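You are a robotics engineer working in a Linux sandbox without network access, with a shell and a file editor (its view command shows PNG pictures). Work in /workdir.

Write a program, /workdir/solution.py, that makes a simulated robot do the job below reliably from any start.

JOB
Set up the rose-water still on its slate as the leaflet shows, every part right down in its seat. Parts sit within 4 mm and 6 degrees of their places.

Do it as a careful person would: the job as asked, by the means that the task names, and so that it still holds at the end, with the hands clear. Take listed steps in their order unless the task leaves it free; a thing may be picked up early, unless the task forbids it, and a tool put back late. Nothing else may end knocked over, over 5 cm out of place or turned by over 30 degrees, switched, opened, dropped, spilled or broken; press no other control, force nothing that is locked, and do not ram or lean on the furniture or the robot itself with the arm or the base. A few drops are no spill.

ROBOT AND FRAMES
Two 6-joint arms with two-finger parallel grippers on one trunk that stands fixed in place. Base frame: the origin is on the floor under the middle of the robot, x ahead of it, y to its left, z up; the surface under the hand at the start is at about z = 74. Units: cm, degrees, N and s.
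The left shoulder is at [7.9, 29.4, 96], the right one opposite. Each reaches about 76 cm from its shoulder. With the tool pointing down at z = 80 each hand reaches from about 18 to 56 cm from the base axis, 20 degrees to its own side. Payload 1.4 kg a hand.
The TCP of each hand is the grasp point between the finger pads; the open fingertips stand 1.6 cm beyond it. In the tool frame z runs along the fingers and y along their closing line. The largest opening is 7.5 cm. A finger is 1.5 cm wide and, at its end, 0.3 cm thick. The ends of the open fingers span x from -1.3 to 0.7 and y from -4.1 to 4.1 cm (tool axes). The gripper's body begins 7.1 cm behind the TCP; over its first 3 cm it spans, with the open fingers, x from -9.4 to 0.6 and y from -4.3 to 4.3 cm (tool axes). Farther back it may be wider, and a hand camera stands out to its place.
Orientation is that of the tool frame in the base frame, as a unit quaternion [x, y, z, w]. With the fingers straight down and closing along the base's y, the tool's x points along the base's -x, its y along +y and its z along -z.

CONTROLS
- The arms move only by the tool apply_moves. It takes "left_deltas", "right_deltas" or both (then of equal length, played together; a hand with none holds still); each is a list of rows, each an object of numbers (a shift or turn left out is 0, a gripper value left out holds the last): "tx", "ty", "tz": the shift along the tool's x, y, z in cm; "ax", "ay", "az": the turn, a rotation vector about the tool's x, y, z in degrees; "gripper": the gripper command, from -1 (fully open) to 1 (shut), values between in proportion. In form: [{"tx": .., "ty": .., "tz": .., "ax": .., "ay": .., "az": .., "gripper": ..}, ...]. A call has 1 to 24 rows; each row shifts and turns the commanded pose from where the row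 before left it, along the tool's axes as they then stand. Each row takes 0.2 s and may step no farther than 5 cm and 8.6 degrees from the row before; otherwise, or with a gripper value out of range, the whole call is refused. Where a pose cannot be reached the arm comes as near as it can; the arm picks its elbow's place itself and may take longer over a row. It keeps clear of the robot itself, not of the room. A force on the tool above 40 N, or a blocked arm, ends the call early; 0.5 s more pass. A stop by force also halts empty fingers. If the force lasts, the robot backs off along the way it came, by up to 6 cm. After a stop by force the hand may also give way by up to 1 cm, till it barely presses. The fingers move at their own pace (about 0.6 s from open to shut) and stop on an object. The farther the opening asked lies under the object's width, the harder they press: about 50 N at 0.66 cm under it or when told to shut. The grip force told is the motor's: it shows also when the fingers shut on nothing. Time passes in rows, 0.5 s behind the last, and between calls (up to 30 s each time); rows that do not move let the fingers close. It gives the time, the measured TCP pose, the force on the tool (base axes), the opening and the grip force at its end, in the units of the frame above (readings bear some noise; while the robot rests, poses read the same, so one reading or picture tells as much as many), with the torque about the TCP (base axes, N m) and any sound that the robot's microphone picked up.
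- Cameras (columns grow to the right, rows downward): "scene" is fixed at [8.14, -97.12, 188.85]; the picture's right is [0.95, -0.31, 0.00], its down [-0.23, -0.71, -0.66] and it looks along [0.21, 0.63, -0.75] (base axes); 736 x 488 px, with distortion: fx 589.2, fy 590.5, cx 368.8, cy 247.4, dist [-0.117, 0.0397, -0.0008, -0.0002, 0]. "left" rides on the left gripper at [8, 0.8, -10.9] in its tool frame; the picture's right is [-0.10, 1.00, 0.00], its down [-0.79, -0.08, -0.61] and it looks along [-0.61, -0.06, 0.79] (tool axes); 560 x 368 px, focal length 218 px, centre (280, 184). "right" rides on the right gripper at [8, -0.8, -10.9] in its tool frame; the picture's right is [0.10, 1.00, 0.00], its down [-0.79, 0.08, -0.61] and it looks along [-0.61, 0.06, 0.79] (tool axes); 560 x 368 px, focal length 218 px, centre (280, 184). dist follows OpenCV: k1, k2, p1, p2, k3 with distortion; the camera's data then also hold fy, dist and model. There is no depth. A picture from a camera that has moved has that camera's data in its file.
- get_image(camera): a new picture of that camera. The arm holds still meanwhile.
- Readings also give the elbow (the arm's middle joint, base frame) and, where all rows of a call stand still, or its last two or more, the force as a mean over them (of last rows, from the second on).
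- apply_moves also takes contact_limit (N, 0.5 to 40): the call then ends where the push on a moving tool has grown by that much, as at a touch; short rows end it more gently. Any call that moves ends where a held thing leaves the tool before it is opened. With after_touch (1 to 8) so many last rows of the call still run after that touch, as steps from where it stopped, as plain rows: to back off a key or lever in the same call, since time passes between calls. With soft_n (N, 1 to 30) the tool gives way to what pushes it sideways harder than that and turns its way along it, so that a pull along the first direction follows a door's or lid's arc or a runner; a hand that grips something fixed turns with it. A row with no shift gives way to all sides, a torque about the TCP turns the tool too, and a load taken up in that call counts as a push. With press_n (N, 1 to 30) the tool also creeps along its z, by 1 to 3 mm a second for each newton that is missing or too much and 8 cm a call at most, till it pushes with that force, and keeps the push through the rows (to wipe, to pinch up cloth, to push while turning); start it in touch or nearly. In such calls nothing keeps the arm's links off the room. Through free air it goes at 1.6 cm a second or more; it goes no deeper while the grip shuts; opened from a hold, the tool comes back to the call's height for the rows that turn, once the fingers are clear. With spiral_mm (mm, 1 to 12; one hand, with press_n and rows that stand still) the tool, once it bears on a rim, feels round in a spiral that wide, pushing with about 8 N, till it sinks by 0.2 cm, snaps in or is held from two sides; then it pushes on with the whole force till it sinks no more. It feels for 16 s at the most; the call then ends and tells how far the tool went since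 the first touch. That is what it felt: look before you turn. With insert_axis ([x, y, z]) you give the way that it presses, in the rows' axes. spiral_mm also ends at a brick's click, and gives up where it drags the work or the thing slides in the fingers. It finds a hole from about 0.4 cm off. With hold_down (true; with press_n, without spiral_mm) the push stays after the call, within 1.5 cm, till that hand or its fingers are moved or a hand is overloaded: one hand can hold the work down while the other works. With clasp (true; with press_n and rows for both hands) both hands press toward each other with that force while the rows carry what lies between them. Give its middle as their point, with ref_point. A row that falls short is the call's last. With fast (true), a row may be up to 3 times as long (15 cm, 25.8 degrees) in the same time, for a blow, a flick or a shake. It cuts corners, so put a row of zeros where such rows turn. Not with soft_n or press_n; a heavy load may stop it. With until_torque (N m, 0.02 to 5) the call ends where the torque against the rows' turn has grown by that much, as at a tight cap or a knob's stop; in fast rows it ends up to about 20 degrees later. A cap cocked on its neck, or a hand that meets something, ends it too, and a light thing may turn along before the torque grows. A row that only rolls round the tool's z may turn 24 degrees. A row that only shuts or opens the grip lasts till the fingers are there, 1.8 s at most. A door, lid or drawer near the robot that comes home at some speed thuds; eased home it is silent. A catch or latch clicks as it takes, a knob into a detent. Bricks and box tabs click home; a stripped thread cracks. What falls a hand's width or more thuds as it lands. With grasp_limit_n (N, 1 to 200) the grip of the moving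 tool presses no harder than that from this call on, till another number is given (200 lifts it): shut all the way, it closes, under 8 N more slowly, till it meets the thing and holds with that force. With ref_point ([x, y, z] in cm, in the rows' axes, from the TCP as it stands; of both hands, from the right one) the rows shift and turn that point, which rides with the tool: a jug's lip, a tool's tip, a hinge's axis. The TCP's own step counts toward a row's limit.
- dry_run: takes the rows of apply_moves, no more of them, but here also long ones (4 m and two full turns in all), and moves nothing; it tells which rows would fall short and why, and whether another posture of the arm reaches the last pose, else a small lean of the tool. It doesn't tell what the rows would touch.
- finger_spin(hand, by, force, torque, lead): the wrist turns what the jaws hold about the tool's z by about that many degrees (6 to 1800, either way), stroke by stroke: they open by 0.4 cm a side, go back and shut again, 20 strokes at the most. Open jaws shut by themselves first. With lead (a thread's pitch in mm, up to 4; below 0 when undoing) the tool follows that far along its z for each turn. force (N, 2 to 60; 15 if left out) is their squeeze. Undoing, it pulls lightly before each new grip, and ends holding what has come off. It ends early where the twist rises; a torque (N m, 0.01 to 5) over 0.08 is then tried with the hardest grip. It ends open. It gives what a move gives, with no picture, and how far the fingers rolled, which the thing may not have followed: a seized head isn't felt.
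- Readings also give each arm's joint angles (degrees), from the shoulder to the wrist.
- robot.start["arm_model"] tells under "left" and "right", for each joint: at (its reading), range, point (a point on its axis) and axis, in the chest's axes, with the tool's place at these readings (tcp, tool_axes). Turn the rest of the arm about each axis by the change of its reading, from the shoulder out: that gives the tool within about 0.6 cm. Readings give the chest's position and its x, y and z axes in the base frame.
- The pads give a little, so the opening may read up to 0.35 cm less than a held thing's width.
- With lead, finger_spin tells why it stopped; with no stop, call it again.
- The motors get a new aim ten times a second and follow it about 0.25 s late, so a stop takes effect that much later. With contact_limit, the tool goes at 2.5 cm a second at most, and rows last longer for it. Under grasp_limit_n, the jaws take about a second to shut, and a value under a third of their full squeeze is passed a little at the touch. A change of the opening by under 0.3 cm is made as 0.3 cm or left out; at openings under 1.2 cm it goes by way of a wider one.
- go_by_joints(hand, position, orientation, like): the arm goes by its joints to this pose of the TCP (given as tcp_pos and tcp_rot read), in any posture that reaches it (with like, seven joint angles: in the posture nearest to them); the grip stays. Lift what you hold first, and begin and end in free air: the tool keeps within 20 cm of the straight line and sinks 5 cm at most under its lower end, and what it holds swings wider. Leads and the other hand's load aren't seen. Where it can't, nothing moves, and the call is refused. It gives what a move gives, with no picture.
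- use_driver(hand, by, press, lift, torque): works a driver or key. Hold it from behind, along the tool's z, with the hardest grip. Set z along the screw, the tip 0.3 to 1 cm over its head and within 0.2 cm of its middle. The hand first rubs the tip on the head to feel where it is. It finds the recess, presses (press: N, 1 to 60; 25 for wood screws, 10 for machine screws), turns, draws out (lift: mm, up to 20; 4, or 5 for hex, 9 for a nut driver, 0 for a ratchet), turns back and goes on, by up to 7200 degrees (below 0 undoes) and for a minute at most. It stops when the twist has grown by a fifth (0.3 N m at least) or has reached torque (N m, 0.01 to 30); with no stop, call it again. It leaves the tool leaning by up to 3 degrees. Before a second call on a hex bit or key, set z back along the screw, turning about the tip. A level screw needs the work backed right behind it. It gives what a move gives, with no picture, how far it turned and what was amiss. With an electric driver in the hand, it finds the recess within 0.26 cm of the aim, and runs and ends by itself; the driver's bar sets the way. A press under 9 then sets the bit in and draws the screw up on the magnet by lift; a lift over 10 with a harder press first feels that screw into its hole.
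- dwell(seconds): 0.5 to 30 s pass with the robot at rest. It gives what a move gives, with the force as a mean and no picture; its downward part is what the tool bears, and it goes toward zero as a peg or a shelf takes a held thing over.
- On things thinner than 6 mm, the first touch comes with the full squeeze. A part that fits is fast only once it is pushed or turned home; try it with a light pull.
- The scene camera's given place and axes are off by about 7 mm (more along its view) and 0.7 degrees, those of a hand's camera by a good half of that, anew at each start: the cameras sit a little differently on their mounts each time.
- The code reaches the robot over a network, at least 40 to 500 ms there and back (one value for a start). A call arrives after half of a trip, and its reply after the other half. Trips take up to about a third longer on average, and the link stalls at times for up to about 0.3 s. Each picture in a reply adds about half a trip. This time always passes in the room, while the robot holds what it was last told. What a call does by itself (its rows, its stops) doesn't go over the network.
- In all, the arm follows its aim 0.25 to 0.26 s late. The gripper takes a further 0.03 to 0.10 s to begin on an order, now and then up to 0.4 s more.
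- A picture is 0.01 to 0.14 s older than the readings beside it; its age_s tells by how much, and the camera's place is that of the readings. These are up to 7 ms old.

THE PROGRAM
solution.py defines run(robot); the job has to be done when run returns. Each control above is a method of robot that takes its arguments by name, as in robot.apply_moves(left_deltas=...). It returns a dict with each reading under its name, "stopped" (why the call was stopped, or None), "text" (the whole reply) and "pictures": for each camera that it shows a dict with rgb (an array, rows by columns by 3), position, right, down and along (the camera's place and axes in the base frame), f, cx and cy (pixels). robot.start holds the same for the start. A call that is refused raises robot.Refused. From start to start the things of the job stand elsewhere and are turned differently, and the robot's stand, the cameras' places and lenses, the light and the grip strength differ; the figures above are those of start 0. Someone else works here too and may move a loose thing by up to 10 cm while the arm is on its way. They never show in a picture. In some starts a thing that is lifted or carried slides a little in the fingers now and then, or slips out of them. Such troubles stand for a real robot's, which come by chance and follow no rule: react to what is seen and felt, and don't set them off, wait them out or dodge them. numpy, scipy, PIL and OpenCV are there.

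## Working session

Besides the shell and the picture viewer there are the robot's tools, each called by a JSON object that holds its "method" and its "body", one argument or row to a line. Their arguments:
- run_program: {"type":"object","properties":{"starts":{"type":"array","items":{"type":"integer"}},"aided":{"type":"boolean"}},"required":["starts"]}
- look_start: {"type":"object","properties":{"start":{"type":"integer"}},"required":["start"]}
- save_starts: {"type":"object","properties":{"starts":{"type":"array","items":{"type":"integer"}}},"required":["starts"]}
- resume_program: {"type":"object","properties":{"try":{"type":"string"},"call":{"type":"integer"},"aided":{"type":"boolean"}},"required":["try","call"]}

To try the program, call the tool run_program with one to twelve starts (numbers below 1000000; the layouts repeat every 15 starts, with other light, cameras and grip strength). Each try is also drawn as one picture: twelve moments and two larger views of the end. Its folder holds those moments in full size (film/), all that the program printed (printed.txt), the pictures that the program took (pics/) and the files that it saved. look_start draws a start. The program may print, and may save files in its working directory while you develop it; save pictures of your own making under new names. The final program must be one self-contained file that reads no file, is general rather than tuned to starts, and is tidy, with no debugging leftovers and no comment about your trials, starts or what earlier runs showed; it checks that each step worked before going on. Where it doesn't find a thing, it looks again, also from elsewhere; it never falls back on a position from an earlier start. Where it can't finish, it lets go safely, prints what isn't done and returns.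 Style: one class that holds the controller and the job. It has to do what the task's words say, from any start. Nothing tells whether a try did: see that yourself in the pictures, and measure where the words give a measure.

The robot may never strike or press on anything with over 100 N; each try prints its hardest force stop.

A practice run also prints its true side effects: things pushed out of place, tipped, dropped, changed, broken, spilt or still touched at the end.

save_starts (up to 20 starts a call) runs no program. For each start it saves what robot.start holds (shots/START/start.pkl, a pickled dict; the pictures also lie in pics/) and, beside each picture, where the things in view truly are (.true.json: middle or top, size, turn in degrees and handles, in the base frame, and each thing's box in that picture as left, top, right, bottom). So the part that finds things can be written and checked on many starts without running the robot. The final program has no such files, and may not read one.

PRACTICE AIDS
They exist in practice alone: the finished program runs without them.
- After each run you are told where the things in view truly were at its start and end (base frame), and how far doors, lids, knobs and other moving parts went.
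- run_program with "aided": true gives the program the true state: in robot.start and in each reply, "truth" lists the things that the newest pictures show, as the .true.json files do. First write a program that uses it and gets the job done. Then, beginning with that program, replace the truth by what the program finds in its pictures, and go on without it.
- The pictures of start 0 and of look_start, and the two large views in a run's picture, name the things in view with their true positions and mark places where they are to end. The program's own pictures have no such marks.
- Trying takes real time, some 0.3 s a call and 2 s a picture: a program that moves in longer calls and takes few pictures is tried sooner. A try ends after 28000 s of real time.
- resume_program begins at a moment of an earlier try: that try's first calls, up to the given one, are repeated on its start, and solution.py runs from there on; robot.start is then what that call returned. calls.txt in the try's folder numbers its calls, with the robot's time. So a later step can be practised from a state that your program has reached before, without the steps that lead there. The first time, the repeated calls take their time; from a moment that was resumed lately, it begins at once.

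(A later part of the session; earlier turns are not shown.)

```bash
cd /workdir && cat sunkdev.py t_stuck.py; cat src/e_grips.py; tail -c 1200 src/i_plan.py; cat src/j_move.py
```

```text
from devjob import *
def dial(robot,cam='scene'):
    r=robot.get_image(camera=cam); o=[o for o in r.get('truth',[]) if o['name']==DIAL]
    return (o[0] if o else None)
def seeded(robot,cls=D):
    "a builder for a layout-8 start with all but the thermometer seated"
    robot.start['pictures']={c:robot.get_image(camera=c)['pictures'][c] for c in ('left','right')}
    J=hook(cls(robot))
    d=pickle.load(open('/workdir/runs/052_start113/snap/survey.pkl','rb'))
    J.inland=d['inland'].astype(float)
    J.put(J.things[SLATE],pose([59.8,0,74],turn(Z,-90)),sigmas(.02,.05))
    J.put(J.things[STEPPED],pose([40,.5,74],turn(Z,-86)),sigmas([.3,.3,.02],[.05,.05,1]))
    for n in (LEAFLET,DRILLED): J.put(J.things[n],J.things[SLATE].T@inv(d['things'][SLATE][0])@d['things'][n][0],sigmas([.3,.3,.02],[.05,.05,1]))
    for n in list(STEPS)[:-1]:
        J.put(J.things[n],J.seat_pose(n),sigmas(.1,.4)); J.seated.append(n)
    for arm in J.arms:
        T=forward(arm,arm.q)[0]; q=arm.q
        J.read(robot.go_by_joints(hand=arm.name,position=T[:3,3].tolist(),like=np.insert(q,2,0).tolist(),orientation=Rotation.from_matrix(T[:3,:3]).as_quat().tolist())); arm.aim=q
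    return J
def probe(robot):
    for k in range(1):
        t=robot.dwell(seconds=5)['time_s']; print(t,dial(robot))
    J=seeded(robot); a=J.arms[0]
    def track():
        t0=robot.dwell(seconds=.5)['time_s']; p0=np.array(dial(robot)['centre']); t1=robot.dwell(seconds=10)['time_s']; p1=np.array(dial(robot)['centre'])
        return t1,p1,(p1-p0)/(t1-t0)
    J.glide(a,pose(8*Z)@J.hand(a)); J.look(a); J.park(a); J.look(a)
    t1,p,v=track(); print(t1,p,v)
    for vv in J.inspect(p,3,[58,45,70],[30,36,44]): pass
    for b in J.arms: J.park(b)
    t1,p,_=track()
    def at(dt,h,R=None): return pose(np.r_[(p+v*(J.t+dt-t1))[:2],TABLE+h+.15],R0 if R is None else R)@pose([-.3,0,-1.58])
    C=[]
    for a in J.arms:
        for hd in range(-90,91,10):
            for pt in (25,35,45,55):
                R=tool_turn(hd,pt); C.append((sum(J.tightness(a,np.array([at(dt,h,R) for dt in (10,25) for h in (.6,3,6)]),np.full(6,7.4),J.world()))+strain(J.joints_for(a,at(20,0,R))),a.name,hd,pt))
    C=sorted(c for c in C if np.isfinite(c[0])); print(C[:4]); a=J.arms[C[0][1]=='right']; R0=tool_turn(*C[0][2:]); J.open_to(a,7.4)
    J.travel(a,J.joints_for(a,at(10,6))); J.look(a)
    J.glide(a,at(6,2)); J.look(a); o=J.truth[DIAL]; print(J.t,o['centre'],p+v*(J.t-t1)); t1,p=J.t,np.array(o['centre'])
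    J.glide(a,at(4,0),.4,PUSH); J.look(a)
    J.send(a,[{'gripper':1.}],grasp_limit_n=25); print('width',a.width); J.look(a); print(J.truth[DIAL])
    for h in (1,1,1,2):
        try: J.glide(a,pose(h*Z)@J.hand(a),.5)
        except Setback as e: print(e)
        J.look(a); print('width',a.width,J.last[a.name+'_ft_force'],J.hand(a)[:3,3],J.truth[DIAL])
def let_fall(J,th,h):
    p=J.staging(th,J.world(),J.world_before(DIAL)) or J.seating(th,th.T,LIFT); a=p.arm
    J.park(J.other(a)); J.take(th,p); J.hand_over(th,a); J.glide(a,pose(h*Z)@J.hand(a),.8)
    J.send(a,[{'gripper':float(1-opening(a.gap,1.5)/3.75)}]); J.robot.dwell(seconds=1.5); J.send(a,[{'gripper':1.0}])
def droptest(robot):
    J=hook(D(robot)); J.survey(); th=J.things[DIAL]; s=int(os.getcwd().split('start')[-1]); h=[3,3.5,4,4.5,5,6][s%6]
    let_fall(J,th,h); p=J.place(th)[:3,3]; J.hand_over(th,None); J.lose(th); J.truth.pop(DIAL,None); J.look(J.arms[1]); print('look',J.nshot)
    for k in range(2):
        J.inspect(np.r_[p[:2],75],1+k,[58,45,70],[30,36,44]); print(h,J.t,J.truth.get(DIAL))
from devrun import *
STUCK=pose(-2.55*Z)
for run,ns in (('059_start141',range(19,23)),('059_start142',range(18,22)),('059_start143',range(20,24)),('059_start144',range(19,23)),('059_start148',range(19,23)),('057_start128',range(1,9))):
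    J=offline(int(run.split('start')[1])%15); dial=J.things[DIAL]
    for n in ns:
        try: v=J.load('runs/'+run,n)
        except FileNotFoundError: continue
        J.absorb(v); t=time.time()
        try: J.prepare(v)
        except Exception as e: print(e); continue
        out=[]
        for P in (STUCK,np.eye(4)):
            g=J.lying(dial,[v],(J.inland>1.2).reshape(FIELD_SIZE),False,[P])
            Ts=[J.refine(dial,T,[v],.8,False) for _,T in g]; r=[J.rate(dial,T,[v]) for T in Ts]
            if r: k=np.argmax(r); out.append('%d/%d m%.2f %.2f %s'%(k,len(r),g[k][0],r[k],Ts[k][:3,3]))
        tr=[o['centre'] for o in v.truth if o['name']==DIAL]
        print(run,n,tr,'far %.0f'%(norm(v.T[:3,3]-tr[0]) if tr else 0),*out,'%.1fs'%(time.time()-t),sep=' | ')
# --------------------------------------------------------------------------------------------- seats and grips

def step(part, base, x, z, clear, *mouths, turns=0):
    """A part sits at x, z on its base, comes down from clear above that, and enters a mouth at each further height.

    A part that isn't free to face any way has so many turns that are alike.
    """
    return Record(part=part, base=base, bearers=[base] + [COIL] * (part == PIPE), seat=pose([x, 0, z]), clear=clear,
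                  mouths=mouths, turns=turns)


STEPS = {s.part: s for s in (
    step(BURNER, SLATE, -7.5, 1.96, 3, 0.5), step(BOTTLE, SLATE, 8.5, 1.9, 3.5, 0.5),
    step(WICK, BURNER, 0, 2.12, 3.5, 1.0), step(CONE, BOTTLE, 0, 4.75, 4.3, 1.8),
    step(STOVE, SLATE, -7.5, 1.89, 7.5, 0.5), step(TRIPOD, SLATE, 8.5, 1.82, 11, 0.8, turns=3),
    step(BOILER, STOVE, 0, 7.0, 3.5, 1.0, turns=2), step(POT, TRIPOD, 0, 11.32, 3, 0.55),
    step(SIEVE, BOILER, 0, 7.0, 4.3, 1.8), step(COIL, POT, 0, -1.3, 11, 5.5, 2.4),
    step(COLUMN, BOILER, 0, 8.0, 4, 0.8), step(HELMET, COLUMN, 0, 5.02, 3.3, 0.8),
    step(PIPE, HELMET, 8, 0.6, 3.5, 1.2, turns=1), step(DIAL, PIPE, -8, 8.54, 3.7, 1.5))}
PUSH, RUBS = 1.0, (0.17, 0.33)

# For things that aren't round: the turn after which they look alike, and the turns that colours can't tell apart.
UNROUND = {SLATE: (360, [0, 180]), LEAFLET: (360, [0]), STEPPED: (360, [0, 180]), DRILLED: (180, [0]), PIPE: (360, [0]),
           BOILER: (180, range(0, 180, 15)), TRIPOD: (120, range(0, 120, 10)), COIL: (90, range(0, 360, 45))}
# Things are looked for in rounds, each after those that it could be mistaken for.
ROUNDS = [(LEAFLET, STOVE, TRIPOD), (DRILLED, STEPPED, BOILER, POT), (PIPE, HELMET, COLUMN, COIL, BURNER, BOTTLE),
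          (SIEVE, CONE, WICK), (DIAL,)]
# Where a hand goes to look over the table: heading, distance, height, pitch and the heading that it looks toward.
SURVEY = [(22, 28, 102, 12), (30, 39, 97, 28, -38), (2, 42, 100, 18), (-22, 36, 98, 26, 35), (-28, 38, 102, 24),
          (-45, 30, 102, 12), (-5, 25, 101, 5)]
MOST_VIEWS = 44
RACKED = pose(0.6 * Z)
STANDS = [(PIPE, STEPPED, RACKED), (WICK, DRILLED, pose([9.75, 0, 2.4])), (WICK, DRILLED, pose([-9.75, 0, 2.4]))]


def hold(frame, gap, aside=0, slant=0, toll=0):
    """Pads so far apart on a frame's z (or at a height on the part's axis) or aside of it, the hand either way round.

    They close across that line or at a slant to it. A makeshift hold has a toll; one over 4 is so rough that
    the part may shift as the pads close.
    """
    frame = pose(frame * Z) if np.isscalar(frame) else frame
    return [(frame, pose(y * Y, turn(X, a)), gap, toll) for y, a in sorted({(aside, slant), (-aside, -slant)})]


HOLDS = {
    BURNER: hold(1.7, 5.4),
    BOTTLE: hold(3.2, 3.76) + hold(6.05, 1.84),
    WICK: (hold(1.6, 2.2) + hold(1.85, 2.2) + hold(1.3, 2.2, toll=1) + hold(0.5, 1.3, toll=3)
           + hold(1.45, 3, -0.16, 65, toll=5)),
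    CONE: (hold(3.4, 4) + hold(1, 0.9, toll=3) + hold(3.5, 0.15, 1.94, toll=4) + hold(1.9, 4.5, 0.78, 60, toll=5)
           + hold(3, 1.9, 1.3, 110, toll=9)),
    STOVE: hold(7, 0.3, 5.3) + hold(1, 0.23, 5.27, toll=2),
    TRIPOD: hold(11.1, 1.8, 4.3),
    BOILER: hold(8.2, 5.9),
    POT: hold(6.6, 0.22, 4.05),
    SIEVE: hold(2.25, 1.2) + hold(0.12, 5.2, toll=4),
    COIL: hold(10.8, 1.9) + hold(1.3, 0.86),
    COLUMN: (hold(3.5, 5.74) + hold(5, 5.74) + hold(5.6, 5.94) + hold(0.9, 6.1, toll=3) + hold(4.9, 0.25, 2.8, toll=4)
             + hold(2.9, 5.8, 2.4, 90, toll=4)),
    HELMET: hold(6.1, 1.9) + hold(0.6, 5.9, toll=6),
    PIPE: (hold(pose([-8, 0, 9.3]), 1.3) + hold(pose([8, 0, 2.7]), 1.14)
           + hold(pose([0, 0, 7.02], turn(Y, 103.8)), 1.14)),
    DIAL: (hold(2.6, 3.5) + hold(2.3, 3.5, toll=1) + hold(1, 0.4, toll=4) + hold(2.6, 1, 1.2, 90, toll=4)
           + hold(1.57, 3.45, 0.82, 58, toll=5))}
SQUEEZE = {BOTTLE: 32, CONE: 22, DIAL: 25, WICK: 35, SIEVE: 35}
WEIGHTS = {STOVE: 1.9, TRIPOD: 1.1, BOILER: 1.7, POT: 0.9, COIL: 0.8, COLUMN: 0.5, HELMET: 0.6, BURNER: 0.5}
SNUG = {WICK: 0.12}  # for a low collar the fingertips go this much nearer to what it stands on
TIPPY = (COIL, CONE, DIAL)
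SPINS, APPROACH, LIFT, SHOVE = 36, 5.5, 4, 4.2
# The pipe as a hook, nose down by some degrees, with the tip that hooks at the origin and its other end toward -x.
HOOKS = ([pose(R=turn(Y, a)) @ pose(-8 * X) for a in (0, 12, 24)]
         + [pose(R=turn(Y, a) @ turn(Z, 180)) @ pose([8, 0, -5]) for a in (25, 35)])
EASY_REACH = 64
ALL_ROUND = spin(np.arange(SPINS)[:, None] * 360 / SPINS)


def make_grips(name, body):
    """The hand's poses in a part's frame, by spin and kind, with their costs and each kind's gap between the pads."""
    pitches = np.arange(-172, 181, 8) if name in (PIPE, COIL) else np.r_[-170:-100:10, -100:100:5, 100:181:10]
    depths = [(0, 0, 0), (0, 0.6, 0.2), (0.25, 1.1, 0.7)] + [(0.3, 1.35, 2)] * (name in (COLUMN, CONE, DIAL, WICK))
    kinds = [(frame, pads @ pose(R=tool_turn(0, pitch)) @ pose([-x, 0, -z]), gap, cost + toll, toll > 4)
             for frame, pads, gap, toll in HOLDS[name] for pitch in pitches for x, z, cost in depths]
    frames, local, gaps, costs, rough = map(np.array, zip(*kinds))
    hands, clear = frames @ ALL_ROUND @ local, True
    for widths, least in ((opening(gaps), 0.2), (gaps, -0.7)):
        balls = np.array([hand_balls(0, width) for width in widths])
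        room = np.array([body.distance(carry(T, balls[..., :3]).reshape(-1, 3)).reshape(len(gaps), -1) for T in hands])
        clear &= ((room - balls[..., 3]) / balls[..., 4]).min(-1) > least
    some = clear.any(0)
    return Record(name=name, T=hands[:, some], gap=gaps[some], rough=rough[some],
                  cost=np.where(clear, costs, np.inf)[:, some])


def middle(thing, T):
    return carry(T, [thing.body.centre])[0]


def opening(gap, spare=3.0):
    return np.minimum(gap + spare, 7.5)


def cheapest(*plans):
    return min(filter(None, plans), key=lambda plan: plan.total, default=None)


def touching(body, R):
    return pose(-(body.cloud @ R[2]).min() * Z, R)


def resting_poses(name, body, doubt=0.0):
    """The poses in which a part lies still on a flat top at z = 0, with some doubt as to where its weight is."""
    if name == PIPE:
        return [touching(body, turn(X, 94.6 * side) @ turn(Z, -1.5 * side)) for side in (1, -1)]
    r, z = np.hypot(*body.cloud[:, :2].T), body.cloud[:, 2]
    outlines = np.r_[np.c_[r, z], np.c_[-r, z]].round(2)
    hull, weight = ConvexHull(outlines), np.array([0, body.skin[:, 2].mean()])
    poses = {0: np.eye(4)}
    for (a, b), (nr, nz, offset) in zip(outlines[hull.simplices], hull.equations):
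        if nr > -0.01 and -doubt < (weight - a) @ unit(b - a) < norm(b - a) + doubt and norm(b - a) > 1 - doubt:
            tilt = np.degrees(np.arctan2(abs(nr), -nz))
            poses.setdefault(round(tilt / 6), pose(-offset * Z, turn(Y, tilt)))
    return list(poses.values())


def table_poses(thing, fallen):
    """The poses, turned every way, in which a thing may be met on a flat top; only tippy ones fall by themselves."""
    rests = resting_poses(thing.name, thing.body, 0.3 * fallen) if thing.name in STEPS else [np.eye(4)]
    return [spin(a) @ T for T in rests if fallen or T[2, 2] > (-0.99 if thing.name in TIPPY else 0.99)
            for a in np.arange(0, UNROUND.get(thing.name, [1])[0] if abs(T[2, 2]) > 0.99 else 360,
                               np.clip(60 / thing.body.radius, 4, 30))]


def stances(name, body):
    """The poses in which a part may be left on a flat top: its resting poses, and leans from which it falls to one."""
    found, weight = [], [body.skin[:, :3].mean(0)]
    for T in resting_poses(name, body):
        rest, upright = T[2, 2], T[2, 2] > 0.99
        if rest < -0.99 or upright and name in (COIL, DIAL):
            continue
        found.append(Record(T=T, rest=rest, steady=True, cost=6 * (name in TIPPY) if upright else 1.5))
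        for a in (-55, -30, 30, 55)[2 * upright:] if name != PIPE else ():
            leans = [touching(body, R) for R in turn(Y, np.linspace(0, 1.2 * a, 7)) @ T[:3, :3]]
            if (np.diff([carry(lean, weight)[0, 2] for lean in leans]) > 0).all():
                found.append(Record(T=leans[5], rest=rest, steady=False, cost=abs(a) / 30))
    for stance in found:
        stance.T = pose(-carry(stance.T, [body.centre])[0] * [1, 1, 0]) @ stance.T
    return found


def surface(body, rng, count=900):
    """So many random points on a body's sharp edges, and twice as many on its faces."""
    edges, faces = rng.choice(body.creases, count), rng.choice(body.skin, 2 * count)
    return np.vstack([edges[:, :3] + edges[:, 3:] * rng.uniform(-0.17, 0.17, (count, 1)),
                      faces[:, :3] + np.cross(faces[:, 3:], rng.uniform(-0.25, 0.25, (2 * count, 3)))])


def pad_contacts(points):
    """How closing pads would meet points given in tool frames: the gap, its middle, and the risk of slipping off."""
    x, y, z = np.moveaxis(points.astype(np.float32), -1, 0)
    depth = np.minimum(np.minimum(1.55 - z, 0.62 - x), np.minimum(1.6 + x - z, 3.5 - abs(y)))
    reach = np.array([[np.where(depth > least, side * y, -9) for side in (1, -1)] for least in (0, 0.3, 0.55, 0.8)])
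    outer, inner, *deeper = reach.max(-1)
    a, b = points[np.arange(len(points)), reach[0].argmax(-1)]
    slope = np.degrees(np.arctan((outer - inner).max(0) / 0.3)) + angle(a - b, Y) / 2 + 90 * (inner.sum(0) < 0.5)
    shallow = 8 * np.minimum(outer - deeper, 0.6).max(1).sum(0)
    return outer.sum(0).clip(0), (a + b)[:, 1] / 2 * (outer.sum(0) > 0), slope + shallow


def box_distance(points, low, high):
    return norm(points - np.clip(points, low, high), axis=-1)


def ball_distance(points, balls):
    square = (points ** 2).sum(1)[:, None] - 2 * points @ balls[:, :3].T + (balls[:, :3] ** 2).sum(1)
    return (np.sqrt(np.maximum(square, 0)) - balls[:, 3]).min(1)


 = grid(np.arange(-120, 121, 12), elevations, distances, [-25, 0, 25]).T
        R = tool_turn(heading + aside, 90 - elevation - 15)
        rays = tool_turn(heading, 90 - elevation)[..., 2]
        eyes = target - far[:, None] * rays
        q = self.joints_for(arm, pose(eyes - R @ arm.mount[:3, 3], R))
        cost = strain(q) + far / 12 + abs(aside) / 100 + abs(elevation - elevations[0]) / 40
        if across is not None:
            cost += 3 * (unit(rays[:, :2]) @ unit(across[:2])) ** 2
        some = np.argsort(cost)[:min(np.isfinite(cost).sum(), 260)]
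        q, cost = q[some], cost[some]
        if not len(q):
            return q
        gaps, balls = self.gaps(arm, q, 0.5, world, arm.held, others)
        room = np.where(balls[..., 2] > self.headroom(), gaps, 0).min(1)
        line = target + np.linspace(0.14, 1, 14)[:, None] * (eyes[some, None] - target)
        beside = {name: T for name, T in world.items() if norm(T[:2, 3] - target[:2]) > 2}
        sight = self.free_space(line, beside, others).min(1)
        cost += np.where(room > 2.5, np.maximum(5 - room, 0) / 2, np.inf) + 1.2 * np.maximum(2 - sight, 0)
        return q[np.argsort(cost)[:np.isfinite(cost).sum()]]

    # ------------------------------------------------------------------------------------------------- moving

    def send(self, arm, rows, **options):
        """Plays rows; after a stop the arm's aim is set anew to where it rests."""
        try:
            reply = self.read(self.robot.apply_moves(**{arm.name + '_deltas': rows}, **options))
            stopped = reply['stopped'] or 'out of reach' in reply['text'] and 'it fell short'
        except self.robot.Refused as refusal:
            stopped = refusal
        if stopped:
            self.read(self.robot.dwell(seconds=1))
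            arm.aim = arm.q - arm.lag[:, 0] - self.droop(arm, arm.q)
            arm.lag_doubt[:, 0, 0] += 1
            T = forward(arm, arm.aim)[0]
            with suppress(self.robot.Refused):
                self.read(self.robot.go_by_joints(
                    hand=arm.name, position=T[:3, 3].tolist(), like=np.insert(arm.aim, 2, 0).tolist(),
                    orientation=Rotation.from_matrix(T[:3, :3]).as_quat().tolist()))
            raise Setback(f'the {arm.name} arm was stopped: {stopped}')

    def drive(self, arm, aims):
        """Leads the arm's aim through postures, one for each row."""
        chain = [arm.aim]
        for aim in np.clip(aims, LOWEST - 2.5, HIGHEST + 2.5):
            size = untwist(inv(forward(arm, chain[-1])[0]) @ forward(arm, aim)[0])
            count = int(max(norm(size[:3]) / 4.2, np.degrees(norm(size[3:])) / 7.2)) + 1
            chain += list(np.linspace(chain[-1], aim, count + 1)[1:])
        T = forward(arm, np.array(chain))[0]
        steps = [untwist(move) * np.repeat([1, np.degrees(1)], 3) for move in inv(T[:-1]) @ T[1:]]
        rows = [dict(zip(('tx', 'ty', 'tz', 'ax', 'ay', 'az'), values.tolist())) for values in steps]
        for first in range(0, len(rows), 24):
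            self.send(arm, rows[first:first + 24])
        arm.aim = chain[-1]

    @staticmethod
    def droop(arm, q, push=0):
        """How far the weight of what the hand holds bends each joint, where its seat bears so many newtons."""
        if not arm.held:
            return 0
        T, points, axes = forward(arm, q)
        levers = carry(T @ arm.held.T, [arm.held.body.centre]) - points
        return (axes * np.cross(levers, 0.01 * (push - WEIGHTS.get(arm.held.name, 0.3)) * Z)).sum(1) / STIFFNESS

    def follow(self, arm, path, push=None):
        """Takes the arm through postures, each joint aimed ahead by its sag and drag, which free moves teach.

        A move that may meet something has a downward push in newtons for each posture.
        """
        aims, slid, start = [], np.zeros(6), arm.q
        lag = np.clip(start - arm.aim - self.droop(arm, start), arm.lag @ [1, -1.5], arm.lag @ [1, 1.5])
        for move, q, load in zip(np.diff(np.vstack([start, path]), axis=0), path, push or [0] * len(path)):
            slid = np.where(slid * move < 0, move, slid + move)
            lag = lag + (arm.lag[:, 0] - np.sign(move) * arm.lag[:, 1] - lag) * np.minimum(abs(move) / 0.1, 1)
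            aims.append(q - lag - self.droop(arm, q, load))
        self.drive(arm, aims)
        self.jolt(arm, push is not None)
        arm.lag_doubt[:, 0, 0] += 0.002 + (0.012 * abs(path[-1] - start).max()) ** 2
        arm.lag_doubt[:, 1, 1] += 0.0003
        for j in np.flatnonzero((push is None) & (abs(slid) > 0.5)):
            slope, doubt = np.array([1, -np.sign(slid[j])]), arm.lag_doubt[j]
            gain = doubt @ slope / (slope @ doubt @ slope + 0.02)
            miss = arm.q[j] - path[-1][j] + lag[j] - slope @ arm.lag[j]
            arm.lag[j] = np.clip(arm.lag[j] + gain * miss, [-5, 0.05], [5, 1.6])
            doubt -= np.outer(gain, slope @ doubt)

    def postures(self, arm, poses):
        path = self.joints_for(arm, np.array(poses))
        if not (abs(path - (LOWEST + HIGHEST) / 2) < (HIGHEST - LOWEST) / 2 + 3).all():
            raise Setback(f'the {arm.name} hand can\'t reach there')
        return path

    def glide(self, arm, T, speed=0.7, push=None):
        """Takes the hand straight to the pose T, by so many cm a row; there it may push down with some newtons."""
        start = self.hand(arm)
        move = untwist(inv(start) @ T)
        count = int(max(norm(move[:3]), 14 * norm(move[3:])) / speed) + 2
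        shares = list(1 - (1 - np.arange(1, count + 1) / count) ** 1.3) + [1, 1] * bool(push)
        path = self.postures(arm, [start @ twist(move * share) for share in shares])
        self.follow(arm, path, push and [0] * count + [push / 2, push])

    def travel(self, arm, goal):
        path = self.route(arm, goal)
        if path is None:
            self.follow(arm, self.wriggle(arm))
            path = self.route(arm, goal)
        if path is None:
            raise Setback(f'no clear way for the {arm.name} arm')
        self.follow(arm, path)

    def open_to(self, arm, width):
        if abs(arm.width - width) > 0.3:
            self.send(arm, [{'gripper': float(1 - width / 3.75)}])

    def around_root(self, arm, heading, far, height, pitch, aim=None):
        """The posture with the hand so far out toward a heading, which counts outward from straight ahead."""
        p = arm.root + turn(Z, arm.side * heading) @ [far, 0, height - arm.root[2]]
        return self.joints_for(arm, pose(p, tool_turn(arm.side * (heading if aim is None else aim), pitch)))

    def park(self, arm):
        goal = self.around_root(arm, 25, 26, 101, 15)
        if abs(arm.q - goal).max() > 5:
            self.travel(arm, goal)
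```

```bash
cd /workdir && cat src/g_see.py devjob.py build.py; ls runs | tail -30
```

```text
    # ------------------------------------------------------------------------------------------------- seeing

    def shoot(self, arm):
        """A new view from a hand's camera."""
        picture = self.robot.get_image(camera=arm.name)['pictures'][arm.name]
        q = backward(arm, self.camera_reading(picture) @ inv(arm.mount))
        arm.q = arm.q if np.isnan(q).any() else q
        rgb = np.asarray(picture['rgb'])
        return Record(arm=arm, q={a.name: a.q for a in self.arms}, width={a.name: a.width for a in self.arms},
                      f=picture['f'], middle=np.array([picture['cx'], picture['cy']]) - 0.5, rgb=rgb,
                      size=np.array(rgb.shape[1::-1]), tones=tones(rgb), maps={}, support={}, wander=0)

    def stage(self, view):
        """All that the view's camera may see: the pose of each from the camera, and its twists for the state."""
        hands = {arm.name: self.hand_link(arm, view.q[arm.name]) for arm in self.arms}
        mount_at = slice(view.arm.at.stop - 6, view.arm.at.stop)
        view.T, A_camera = self.linked(hands[view.arm.name], view.arm.mount, mount_at)
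        links = {}
        for name, (T, A) in hands.items():
            for side, body in self.fingers.items():
                links[name, side] = body, T @ pose(Y * side * view.width[name] / 2), A
            links[name, 0] = self.palm, T, A
        for name, thing in self.things.items():
            if thing.T is not None:
                parent = hands[thing.holder.name] if thing.holder else self.parent_link(None)
                links[name] = thing.body, *self.linked(parent, thing.T, thing.at)
        return {key: Record(key=key, body=body, T=inv(view.T) @ T, A=adjoint(inv(T)) @ (A - A_camera))
                for key, (body, T, A) in links.items()}

    def hidden(self, view, items, points):
        """Which points, given from the camera, are out of the picture, under the table's top or behind something."""
        out = ~in_frame(view, points) | (carry(view.T, points)[:, 2] < TABLE - 0.3)
        other = self.other(view.arm)
        balls = self.balls(other, view.q[other.name], view.width[other.name])[FINGER_BALLS:]
        centres, far = carry(inv(view.T), balls[:, :3]), norm(points, axis=1, keepdims=True)
        along = np.clip(points @ centres.T / far, 0, far)
        out |= ((centres ** 2).sum(1) - 2 * along * (points @ centres.T / far) + along ** 2 < balls[:, 3] ** 2).any(1)
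        for item in items.values():
            centre = middle(item, item.T)
            along = np.clip(points @ centre / far[:, 0], 0, far[:, 0])
            aside = norm(points * along[:, None] / far - centre, axis=1)
            live = np.flatnonzero(~out & (aside < item.body.radius + 0.2))
            if len(live):
                back = inv(item.T)
                out[live] = blocked(item.body, back[:3, 3], carry(back, points[live]))
        return out

    def show_edges(self, view, items, only=None):
        """Gives each item the edge points that it shows in the view; returns the items that show enough."""
        drawn = []
        for item in items.values():
            centre = middle(item, item.T)
            aside = angle(centre, Z) - np.degrees(np.arcsin(min(item.body.radius / norm(centre), 1)))
            if aside < 57 and (item.key == only if only else item.body is not self.palm and item.key != LEAFLET):
                edges = outline(item.body, inv(item.T)[:3, 3])
                item.edges = edges[np.arange(len(edges)) * 0.618 % 1 < 32 / norm(centre)]
                drawn.append(item)
        if not drawn:
            return []
        out = self.hidden(view, items, np.vstack([carry(item.T, item.edges[:, :3]) for item in drawn]))
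        for item, gone in zip(drawn, np.split(out, np.cumsum([len(item.edges) for item in drawn]))):
            item.edges = item.edges[~gone]
        return [item for item in drawn if len(item.edges) >= 12]

    def line_up(self, view):
        """Moves the state roughly onto the picture wherever it is too unsure for matching edge by edge."""
        kept = self.P
        shown = self.show_edges(view, self.stage(view))
        groups = {}
        for item in shown:
            thing = self.things.get(item.key)
            loose = thing and (thing.holder or thing.name in view.doubted)
            groups.setdefault(item.key if loose else item.key[0] if thing is None else 'table', []).append(item)
        for key in sorted(groups, key=lambda key: (key != view.arm.name, key != 'table')):
            now = self.stage(view)
            lead = now[max(groups[key], key=lambda item: len(item.edges)).key]
            offsets = [inv(lead.T) @ now[item.key].T for item in groups[key]]
            edges = np.vstack([np.c_[carry(T, item.edges[:, :3]), item.edges[:, 3:] @ T[:3, :3].T]
                               for T, item in zip(offsets, groups[key])])
            covariance = lead.A @ self.P @ lead.A.T
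            J = pixel_slopes(view, lead.T, edges[:, :3], edge_normals(view, lead.T, edges)[1])
            if ((J @ covariance) * J).sum(1).mean() > 1 and len(edges) >= 30:
                found = match_edges([(view, lead.T, edges)], covariance * 1.5, self.rng)
                self.learn(lead.A, found, sigmas(0.01, 0.03))
        self.P = kept

    def absorb(self, view, doubted=()):
        """Updates the state from a view's edges, and notes how well each thing in it is borne out."""
        for arm in self.arms:
            T = forward(arm, view.q[arm.name])[0]
            travel = untwist(inv(arm.seen_at) @ T)
            memory = np.exp(-norm(travel[:3]) / 25 - norm(travel[3:]))
            at = np.arange(len(self.x))[arm.at][WANDER]
            self.x[at] *= memory
            self.P[at] *= memory
            self.P[:, at] *= memory
            self.P[np.ix_(at, at)] += (1 - memory ** 2) * ARM_ERRORS[3]
            arm.seen_at = T
        prior, view.doubted = self.x.copy(), doubted
        self.line_up(view)
        shown = self.show_edges(view, self.stage(view))
        for item in shown:
            item.near, item.slack = trace(view, item.T, item.edges), np.zeros(6)
        for blur in (1.5, 1.5, 1.2, 1, 0.8, 0.8, 0.7, 0.7):
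            now, info, pull = self.stage(view), np.zeros_like(self.P), np.zeros_like(self.x)
            for item in shown:
                item.T, item.A = now[item.key].T, now[item.key].A
                self.weigh_edges(view, item, blur)
                info += item.A.T @ item.info @ item.A
                pull += item.A.T @ item.pull
            P = np.linalg.solve(np.eye(len(self.x)) + self.P @ info, self.P)
            step = prior + P @ (pull + info @ (self.x - prior)) - self.x
            self.x = self.x + step
            for item in shown:
                item.slack = item.play @ (item.pull - item.info @ item.A @ step)
        self.P = (P + P.T) / 2
        self.settle_state()
        view.wander = self.x[view.arm.at][WANDER].copy()
        view.support = {item.key: Record(share=item.support, length=item.near.share.sum(),
                                         far=np.median(norm(carry(item.T, item.edges[:, :3]), axis=1)))
                        for item in shown}
        return view

    @staticmethod
    def weigh_edges(view, item, blur):
        """What an item's edges say about its pose from the camera, allowing for faults of its model."""
        T = item.T @ twist(item.slack)
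        weight, error, J = edge_errors(view, T, item.near, blur)
        item.support = weight.sum() / item.near.share.sum()
        weight *= 0.6 * np.clip((item.support - 0.3) / 0.15, 0, 1)
        info = J.T @ (J * weight[:, None])
        centre = item.edges[:, :3].mean(0)
        ray, size = inv(T)[:3, 3] - centre, 0.5 + norm(item.edges[:, :3].std(0))
        play = sigmas(0.015 + 0.0012 * norm(ray), 2 / size)
        play[:3, :3] += np.outer(ray, ray) * ((0.025 + 0.0008 * norm(ray)) / size) ** 2
        item.play = adjoint(pose(centre)) @ play @ adjoint(pose(centre)).T
        soften = inv(np.eye(6) + info @ item.play)
        item.info, item.pull = soften @ info, soften @ (J.T @ (weight * error) + info @ item.slack)

    def tally(self, support):
        """Counts for each thing how often in a row it hasn't been where it should be."""
        for name, seen in support.items():
            if name in self.things and seen.length > 20 and seen.far > 8 and not 0.33 < seen.share < 0.45:
                plain = seen.share < 0.2 and seen.length > 50
                self.things[name].misses = self.things[name].misses + 1 + plain if seen.share < 0.4 else 0

    def look(self, arm):
        view = self.absorb(self.shoot(arm))
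        self.tally(view.support)
        return view

    def slacken(self, thing, scale):
        """Allows for a thing having slid in the fingers or on what it stands on."""
        if thing.holder:
            about = adjoint(inv(thing.T))
            slack = about @ sigmas([0.25, 0.08, 0.25], [1.5, 4, 1.5]) @ about.T
        else:
            slack = self.standing(thing.T, 0.2) + (scale > 1) * sigmas(0.06, 1.5)
        self.loosen(thing, slack * scale ** 2)

    def confirm(self, thing, *arms):
        """Looks at a thing, which has to be about where it is thought to be; a poor fit is tried with more slack."""
        views, before, fits = [self.shoot(arm) for arm in arms], self.belief(), []
        for scale, order in ((0, 1), (2, 1), (4, -1)):
            self.believe(before)
            self.slacken(thing, scale)
            for arm in arms:
                self.jolt(arm, scale / 3)
            supports = [self.absorb(view, [thing.name]).support for view in views[::order]]
            seen = [s[thing.name] for s in supports if thing.name in s] or [Record(share=0.5, length=1)]
            share = np.average([s.share for s in seen], weights=[s.length ** 0.5 for s in seen])
            fits.append(Record(merit=share - 0.02 * scale, belief=self.belief(), supports=supports))
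            if all(s.share > 0.56 - 1.2 / s.length for s in seen):
                break
        best = max(fits, key=lambda fit: fit.merit)
        self.believe(best.belief if best.merit > 0.37 else before)
        for support in best.supports:
            self.tally(support)
        if best.merit <= 0.37:
            thing.misses = 2
            raise Setback(f'the {thing.name} isn\'t where it was')
        if thing.name == BOILER:
            self.check_handles(thing, views)
        return best

    def check_handles(self, boiler, views):
        """Only its handles show how the boiler is turned, so they are also tried by themselves, all the way round."""
        def rating(a):
            sights = [(view, T, edges[np.hypot(*edges[:, :2].T) > 6.3])
                      for view, T, edges in self.sights(boiler, self.place(boiler) @ spin(a), views)]
            sights = [sight for sight in sights if len(sight[2]) > 3]
            fit = sights and polish(sights, sigmas(0.08, [0.5, 0.5, 1.5]), np.zeros(6))
            return fit.merit / (fit.length + 15) if fit else 0

        for view in views:
            view.items = self.stage(view)
        if rating(0) < 0.3:
            best = max(range(-90, 90, 4), key=rating)
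            if abs(best) > 8 and rating(best) > max(rating(0) + 0.1, 0.28):
                self.put(boiler, boiler.T @ spin(best), sigmas(0.2, 2))
                raise Setback(f'the {boiler.name} is turned otherwise than it seemed')
"dev: verbose job wrapper"
from devrun import *
def kind(p): return getattr(p.finish,'func',p.finish).__name__
class D(Dev):
    cur=None; verbose=1
    def say(s,*a):
        print(*a,file=s.log,flush=True)
    def __init__(s,robot):
        s.log=open('log.txt','w'); super().__init__(robot)
    def off(s):
        th=s.cur
        if th is None or th.T is None: return ''
        T=s.place(th); G=s.seat_pose(th.name); d=T[:3,3]-G[:3,3]
        return 'off %s tilt %.1f'%(d,angle(T[:3,2],Z)) if norm(d)<14 else ''
    def glide(s,arm,T,*a,**k):
        super().glide(arm,T,*a,**k); H=s.hand(arm)
        s.say('  glide err',H[:3,3]-T[:3,3],'%.1f'%np.degrees(norm(untwist(inv(T)@H)[3:])),s.off())
    def search(s,th,views,fallen=False):
        O=super().search(th,views,fallen)
        if fallen: s.say('SEARCH',[short(t.name) for t in th],*['%s%s t%d %.2f/%.2f'%(short(o.thing.name),o.place.round(1),angle(o.T[:3,2],Z),o.rank,o.rating) for o in O[:4]])
        return O
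    def accept(s,o,least):
        was=o.thing.T; super().accept(o,least)
        if was is None and o.thing.T is not None and s.inland is not None and least!=.4: t=s.truth.get(o.thing.name,{}); s.say('FOUND',o.thing.name,o.place,'%d'%angle(o.T[:3,2],Z),'%.2f'%o.rating,'true',t.get('centre'),t.get('tilt'))
    def recover(s,th):
        s.say('RECOVER width',th.holder.width); super().recover(th)
    def put_aside(s,th):
        s.say('ASIDE',th.name,th.misses); super().put_aside(th)
    def move(s,th,early=False):
        try: super().move(th,early)
        except Exception:
            import traceback; s.say('GIVEUP',traceback.format_exc()); raise
    def lose(s,th):
        s.say('LOSE',th.name,th.T[:3,3],s.truth.get(th.name,{}).get('centre')); super().lose(th)
    def survey(s):
        t=time.time(); super().survey(); save(s,'survey'); s.say('SURVEY %.0f'%(time.time()-t))
    def set_down(s,th,T,steady):
        s.say('SET_DOWN',th.name,T[:3,3],T[:3,2],steady); super().set_down(th,T,steady)
    def tell(s,n,arms,sups,t=None):
        e=''
        if t and t.name in s.truth and t.T is not None: e='true c%s foot %.1f tilt %s'%(s.truth[t.name]['centre'],s.truth[t.name]['foot_top_z'][0],s.truth[t.name]['tilt'])
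        bad=[short(k)+':%.2f/%d'%(x.share,x.length) for sp in sups for k,x in sp.items() if k in s.things and x.share<.33 and x.length>20]
        s.say(' look',n,''.join(a.name[0] for a in arms),*['%.2f/%d'%(sp[t.name].share,sp[t.name].length) for sp in sups if t and t.name in sp],s.off(),e,*bad)
    def look(s,arm):
        v=super().look(arm); s.tell(v.n,[arm],[v.support]); return v
    def absorb(s,v,*a):
        s.lastsup=getattr(s,'lastsup',[])[-5:]+[super().absorb(v,*a).support]; return v
    def confirm(s,t,*arms):
        s.lastsup=[]
        try: b=super().confirm(t,*arms)
        except Setback: s.tell(s.nshot,arms,s.lastsup,t); raise
        s.tell('%d%s'%(s.nshot,'*'*(len(s.lastsup)//len(arms)-1)),arms,b.supports,t); return b
    def follow(s,arm,path,push=None):
        super().follow(arm,path,push)
        if push and len(push)==11 and push[0]: s.say('  rub',s.off())
    def pick(s,th,p):
        s.cur=None; s.say('PICK',th.name,p.arm.name,'cost %.1f pitch %d %s t=%d'%(p.cost,angle((th.T@p.grip)[:3,2],-Z),kind(p),s.t)); super().pick(th,p); s.say(' width',p.arm.width,'gap',p.gap)
    def shove(s,r,p):
        s.say('SHOVE',r.name,p.cost,p.way,p.T[:3,3],'true',s.truth.get(r.name,{}).get('centre')); super().shove(r,p); s.say(' shoved to',r.T[:3,3],'true',s.truth.get(r.name))
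    def rake(s,th,p):
        s.say('RAKE',th.name,middle(th,th.T),'draw',p.draw,'total %.1f'%p.total); super().rake(th,p)
    def withdraw(s,arm,gap,T):
        if abs(arm.width-gap)>.5: s.say('  WITHDRAW width',arm.width,'gap',gap)
        super().withdraw(arm,gap,T)
    def pass_on(s,th,plan):
        p=plan; s.say('PASS',th.name,p.arm.name,middle(th,p.target),'gap',p.gap); super().pass_on(th,p)
    def insert(s,th):
        s.cur=th; s.say('INSERT',th.name); super().insert(th); s.say('DONE',th.name,s.off())
def call_of(run,n):
    return [int(l.split()[0]) for l in open(f'/workdir/runs/{run}/calls.txt') if 'get_image' in l][n-1]
def resumed(robot,run,n,cls=D):
    "a builder as it stood right after look n of that run"
    J=offline(int(run.split('start')[1])%15,cls); J.log=open('log.txt','w'); os.makedirs('snap',exist_ok=True)
    v=J.load('/workdir/runs/'+run,n); J.absorb(v); J.robot=robot; J.nshot=n; return J
SEATS={BURNER:(7.5,1.8),BOTTLE:(-8.5,1.8),WICK:(7.5,4),CONE:(-8.5,6.6),STOVE:(7.5,1.8),TRIPOD:(-8.5,1.8),BOILER:(7.5,8.8),POT:(-8.5,13),SIEVE:(7.5,15.8),COIL:(-8.5,11.8),COLUMN:(7.5,16.8),HELMET:(7.5,21.8),PIPE:(-.5,22.4),DIAL:(7.5,31.0)}
def report(J):
    tr=J.robot.get_image(camera='scene').get('truth')
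    if tr is None: return
    for o in tr: J.truth[o['name']]=o
    if SLATE not in J.truth: return
    S=J.truth[SLATE]; bad=[]; R=turn(Z,S['yaw']+90)
    for n,(y,z) in SEATS.items():
        o=J.truth.get(n)
        if not o: bad.append(short(n)+' unseen'); continue
        d=np.r_[o['centre'][:2],o['foot_top_z'][0]]-np.r_[S['centre'][:2],74]-R@[0,y,z]
        if norm(d[:2])>.33 or abs(d[2])>.21 or o['tilt']>3: bad.append('%s %s tilt %s'%(short(n),d.round(1),o['tilt']))
    for n,p,a in ((BOILER,180,0),(PIPE,360,0)):
        if n in J.truth and abs((J.truth[n]['yaw']-S['yaw']-a+p/2)%p-p/2)>4: bad.append('%s yaw %s'%(short(n),J.truth[n]['yaw']))
    print('CHECK',bad or 'all good','looks',J.nshot)
def hook(J):
    import still
    def p(*a):
        print(*a); J.say(a[0].replace('Setback:','SETBACK'))
    still.print=p; return J
def main(robot):
    J=hook(D(robot))
    try: J.work()
    finally: report(J)
class Dropper(D):
    "practice: lets go of some parts on the way"
    def arm_drops(s,share,only=None):
        r=np.random.default_rng(int(os.getcwd().split('start')[-1])); s.drops={}
        for n in STEPS:
            k,f=r.choice([1,2,2,2,3,4]),r.uniform(.25,1)
            if r.random()<share and (not only or short(n) in only): s.drops[n]=[k,f]
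        return s
    def follow(s,arm,path,push=None):
        d=arm.held and s.drops.get(arm.held.name)
        if d:
            d[0]-=1
            if d[0]==0:
                super().follow(arm,path[:max(1,int(len(path)*d[1]))]); s.say('DROP',arm.held.name,s.place(arm.held)[:3,3])
                s.send(arm,[{'gripper':float(1-opening(arm.gap,1.5)/3.75)}]); s.robot.dwell(seconds=1); s.send(arm,[{'gripper':1.0}]); raise Setback('practice drop')
        super().follow(arm,path,push)
def drops(robot,share,only=None):
    J=hook(Dropper(robot).arm_drops(share,only))
    try: J.work()
    finally: report(J)
def carry_on(robot,run,n):
    J=hook(resumed(robot,run,n))
    try:
        for _ in range(20):
            for name in J.undone()[:1]: J.say('MOVE',name); J.move(J.things[name])
    finally: J.stand_back(); report(J)
def first(robot,count):
    J=hook(D(robot))
    try:
        J.survey()
        for n in STEPS: J.move(J.things[n],True)
        for n in list(STEPS)[:count]: J.move(J.things[n])
    except Setback as e: print('GAVE UP',e)
    J.stand_back()
def surveyed(robot):
    "only the first sweep and stock-taking"
    J=hook(D(robot)); views=J.sweep(0); J.take_stock(views); save(J,'stock')
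    out=[]
    for n,t in J.things.items():
        o=J.truth.get(n)
        if t.T is None: out.append(short(n)+' MISSING')
        elif o and n!=LEAFLET and norm(middle(t,t.T)[:2]-o['centre'][:2])>2: out.append('%s off %s'%(short(n),(middle(t,t.T)-o['centre']).round(1)))
    print('STOCK',out or 'all found')
import glob,sys
code=''.join(open(f).read() for f in sorted(glob.glob('/workdir/src/*.py')))
open('/workdir/still.py','w').write(code)
if 'final' in sys.argv: open('/workdir/solution.py','w').write(code)
052_start113
052_start114
052_start77
053_start117
053_start118
053_start119
053_start120
053_start121
053_start122
054_start123
054_start124
054_start125
054_start126
054_start127
054_start128
055_start128
056_start128
057_start128
058_start124
058_start129
058_start130
058_start131
058_start132
058_start139
059_start141
059_start142
059_start143
059_start144
059_start148
059_start152
```

```bash
cd /workdir && for r in 055 056 057; do echo == $r; cut -c1-330 runs/${r}_start128/printed.txt | tail -14; done; tail -n 3 runs/059_start14[123]/printed.txt | cut -c1-300
```

```text
== 055
    J=seeded(robot); a=J.arms[0]
  File "/workdir/sunkdev.py", line 7, in seeded
    J=hook(cls(robot))
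           ~~~^^^^^^^
  File "/workdir/devjob.py", line 9, in __init__
    s.log=open('log.txt','w'); super().__init__(robot)
                               ~~~~~~~~~~~~~~~~^^^^^^^
  File "/workdir/devrun.py", line 6, in __init__
    s.nshot=0; s.t=0; s.calls=[]; s.truth={}; super().__init__(robot); os.makedirs('snap',exist_ok=True)
                                              ~~~~~~~~~~~~~~~~^^^^^^^
  File "/workdir/still.py", line 859, in __init__
    arm.mount = inv(forward(arm, arm.q)[0]) @ self.camera_reading(robot.start['pictures'][arm.name])
                                                                  ~~~~~~~~~~~~~~~~~~~~~~~^^^^^^^^^^
KeyError: 'left'
== 056
987.3 {'name': 'dial thermometer', 'centre': [48.5, -10.1, 73.0], 'size': [3.5, 3.5, 3.1], 'yaw': 78.0, 'tilt': 0, 'foot_top_z': [71.4, 74.5]}
1022.2 [48.9 -7.1 73. ] [0.01 0.08 0.  ]
1062.8 [49.1, -4.0, 73.0] [49.28 -4.04 73.  ]
width 0.0
{'name': 'dial thermometer', 'centre': [49.2, -3.1, 73.0], 'size': [3.5, 3.5, 3.1], 'yaw': 84.0, 'tilt': 0, 'foot_top_z': [71.5, 74.6]}
width 0.0 [-0.3, 0.6, -1.4] [53.36 -1.7  80.28] {'name': 'dial thermometer', 'centre': [49.2, -2.9, 73.0], 'size': [3.5, 3.5, 3.1], 'yaw': 84.0, 'tilt': 0, 'foot_top_z': [71.5, 74.6]}
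width 0.0 [-0.2, -0.2, -1.6] [53.38 -1.68 80.78] {'name': 'dial thermometer', 'centre': [49.2, -2.8, 73.0], 'size': [3.5, 3.5, 3.1], 'yaw': 84.0, 'tilt': 0, 'foot_top_z': [71.4, 74.5]}
width 0.0 [1.2, 0.6, -2.0] [53.48 -1.63 81.5 ] {'name': 'dial thermometer', 'centre': [49.1, -2.7, 73.0], 'size': [3.5, 3.5, 3.1], 'yaw': 85.0, 'tilt': 0, 'foot_top_z': [71.5, 74.6]}
width 0.0 [-0.5, -0.4, -1.1] [53.48 -1.61 83.25] {'name': 'dial thermometer', 'centre': [49.2, -2.5, 73.0], 'size': [3.5, 3.5, 3.1], 'yaw': 85.0, 'tilt': 0, 'foot_top_z': [71.5, 74.6]}
== 057
987.3 {'name': 'dial thermometer', 'centre': [48.5, -10.1, 73.0], 'size': [3.5, 3.5, 3.1], 'yaw': 78.0, 'tilt': 0, 'foot_top_z': [71.4, 74.5]}
1021.9 [48.9 -7.1 73. ] [0.   0.08 0.  ]
[(np.float64(0.9194931059275877), 'right', 20, 45), (np.float64(0.9492326427912118), 'right', 30, 45), (np.float64(0.9946313285155476), 'right', 10, 45), (np.float64(1.129323762897947), 'right', 0, 45)]
1062.3 [49.1, -4.1, 73.0] [49.2  -4.02 73.  ]
width 0.0
{'name': 'dial thermometer', 'centre': [77.6, 6.6, 75.6], 'size': [3.5, 3.5, 3.1], 'yaw': -19.0, 'tilt': 180, 'foot_top_z': [74.0, 77.1]}
width 0.0 [1.2, 0.0, -1.4] [48.18 -4.05 76.56] {'name': 'dial thermometer', 'centre': [77.6, 6.6, 75.6], 'size': [3.5, 3.5, 3.1], 'yaw': -19.0, 'tilt': 180, 'foot_top_z': [74.0, 77.1]}
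width 0.0 [-0.5, -0.9, -1.7] [48.06 -4.03 77.42] {'name': 'dial thermometer', 'centre': [77.6, 6.6, 75.6], 'size': [3.5, 3.5, 3.1], 'yaw': -19.0, 'tilt': 180, 'foot_top_z': [74.0, 77.1]}
width 0.0 [-1.1, -0.7, -2.3] [48.04 -4.03 78.36] {'name': 'dial thermometer', 'centre': [77.6, 6.6, 75.6], 'size': [3.5, 3.5, 3.1], 'yaw': -19.0, 'tilt': 180, 'foot_top_z': [74.0, 77.1]}
width 0.0 [0.2, -0.4, -1.7] [48.08 -4.01 80.28] {'name': 'dial thermometer', 'centre': [77.6, 6.6, 75.6], 'size': [3.5, 3.5, 3.1], 'yaw': -19.0, 'tilt': 180, 'foot_top_z': [74.0, 77.1]}
==> runs/059_start141/printed.txt <==
look 19
4.5 125.0 {'name': 'dial thermometer', 'centre': [55.3, -35.9, 73.0], 'size': [3.5, 3.5, 3.1], 'yaw': 32.0, 'tilt': 0, 'foot_top_z': [71.4, 74.6]}
4.5 130.8 {'name': 'dial thermometer', 'centre': [55.6, -35.7, 73.0], 'size': [3.5, 3.5, 3.1], 'yaw': 32.0, 'tilt': 0, 'foot_top_z': [71.5, 74.6]}

==> runs/059_start142/printed.txt <==
look 18
5 120.0 {'name': 'dial thermometer', 'centre': [34.1, -33.3, 73.0], 'size': [3.5, 3.5, 3.1], 'yaw': 47.0, 'tilt': 0, 'foot_top_z': [71.5, 74.6]}
5 125.5 {'name': 'dial thermometer', 'centre': [34.4, -33.1, 73.0], 'size': [3.5, 3.5, 3.1], 'yaw': 48.0, 'tilt': 0, 'foot_top_z': [71.5, 74.6]}

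==> runs/059_start143/printed.txt <==
look 20
6 168.9 {'name': 'dial thermometer', 'centre': [48.9, -9.3, 73.0], 'size': [3.5, 3.5, 3.1], 'yaw': 77.0, 'tilt': 0, 'foot_top_z': [71.5, 74.6]}
6 174.2 {'name': 'dial thermometer', 'centre': [49.0, -8.8, 73.0], 'size': [3.5, 3.5, 3.1], 'yaw': 77.0, 'tilt': 0, 'foot_top_z': [71.5, 74.6]}
```

```bash
cd /workdir && python3 hid.py v/a.png 7.5 79.4 4 0.24 0.46 054_start123:54.8:10 054_start124:59.8:-10 054_start125:54.8:-10 054_start126:54.8:-5 054_start127:54.8:-5; python3 hid.py v/b.png 7.5 91 5 0.58 0.80 054_start123:54.8:10 054_start124:59.8:-10 054_start125:54.8:-10 054_start126:54.8:-5 054_start127:54.8:-5; python3 hid.py v/c.png -8.5 82 5 0.33 0.55 054_start123:54.8:10 054_start124:59.8:-10 054_start125:54.8:-10 054_start126:54.8:-5 054_start127:54.8:-5; cat hid.py
```

```text
"hid.py OUT dy z r lo hi RUN:x:y ... : crops of own pictures near a seat"
import sys,glob,json,cv2,numpy as np
out=sys.argv[1]; dy,z0,R,lo,hi=map(float,sys.argv[2:7]); rows=[]; N=12; S=116
for spec in sys.argv[7:]:
    run,x,y=spec.split(':'); p=np.array([float(x),float(y)+dy,z0])
    fs=sorted(glob.glob(f'runs/{run}/pics/*.json')); t=[]
    for f in fs[int(lo*len(fs)):int(hi*len(fs))]:
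        c=json.load(open(f))
        if 'scene' in f: continue
        d=p-np.array(c['position']); z=d@c['along']
        if z<3 or np.linalg.norm(d)>34: continue
        u=c['cx']+c['f']*(d@c['right'])/z; v=c['cy']+c['f']*(d@c['down'])/z
        if not(20<u<540 and 20<v<348): continue
        im=cv2.imread(f[:-4]+'png'); r=int(c['f']*R/z)
        cr=cv2.resize(cv2.getRectSubPix(im,(2*r,2*r),(u,v)),(S,S),interpolation=cv2.INTER_CUBIC)[::-1,::-1].copy()
        cv2.putText(cr,run[-3:]+':'+f.split('/')[-1][:5],(2,11),0,.38,(255,0,0),1); t.append(cr)
    if len(t)>2*N: t=[t[int(i)] for i in np.linspace(0,len(t)-1,2*N)]
    while len(t)%N: t.append(0*t[0])
    rows+=[np.hstack(t[i:i+N]) for i in range(0,len(t),N)]
cv2.imwrite(out,np.vstack(rows))
```

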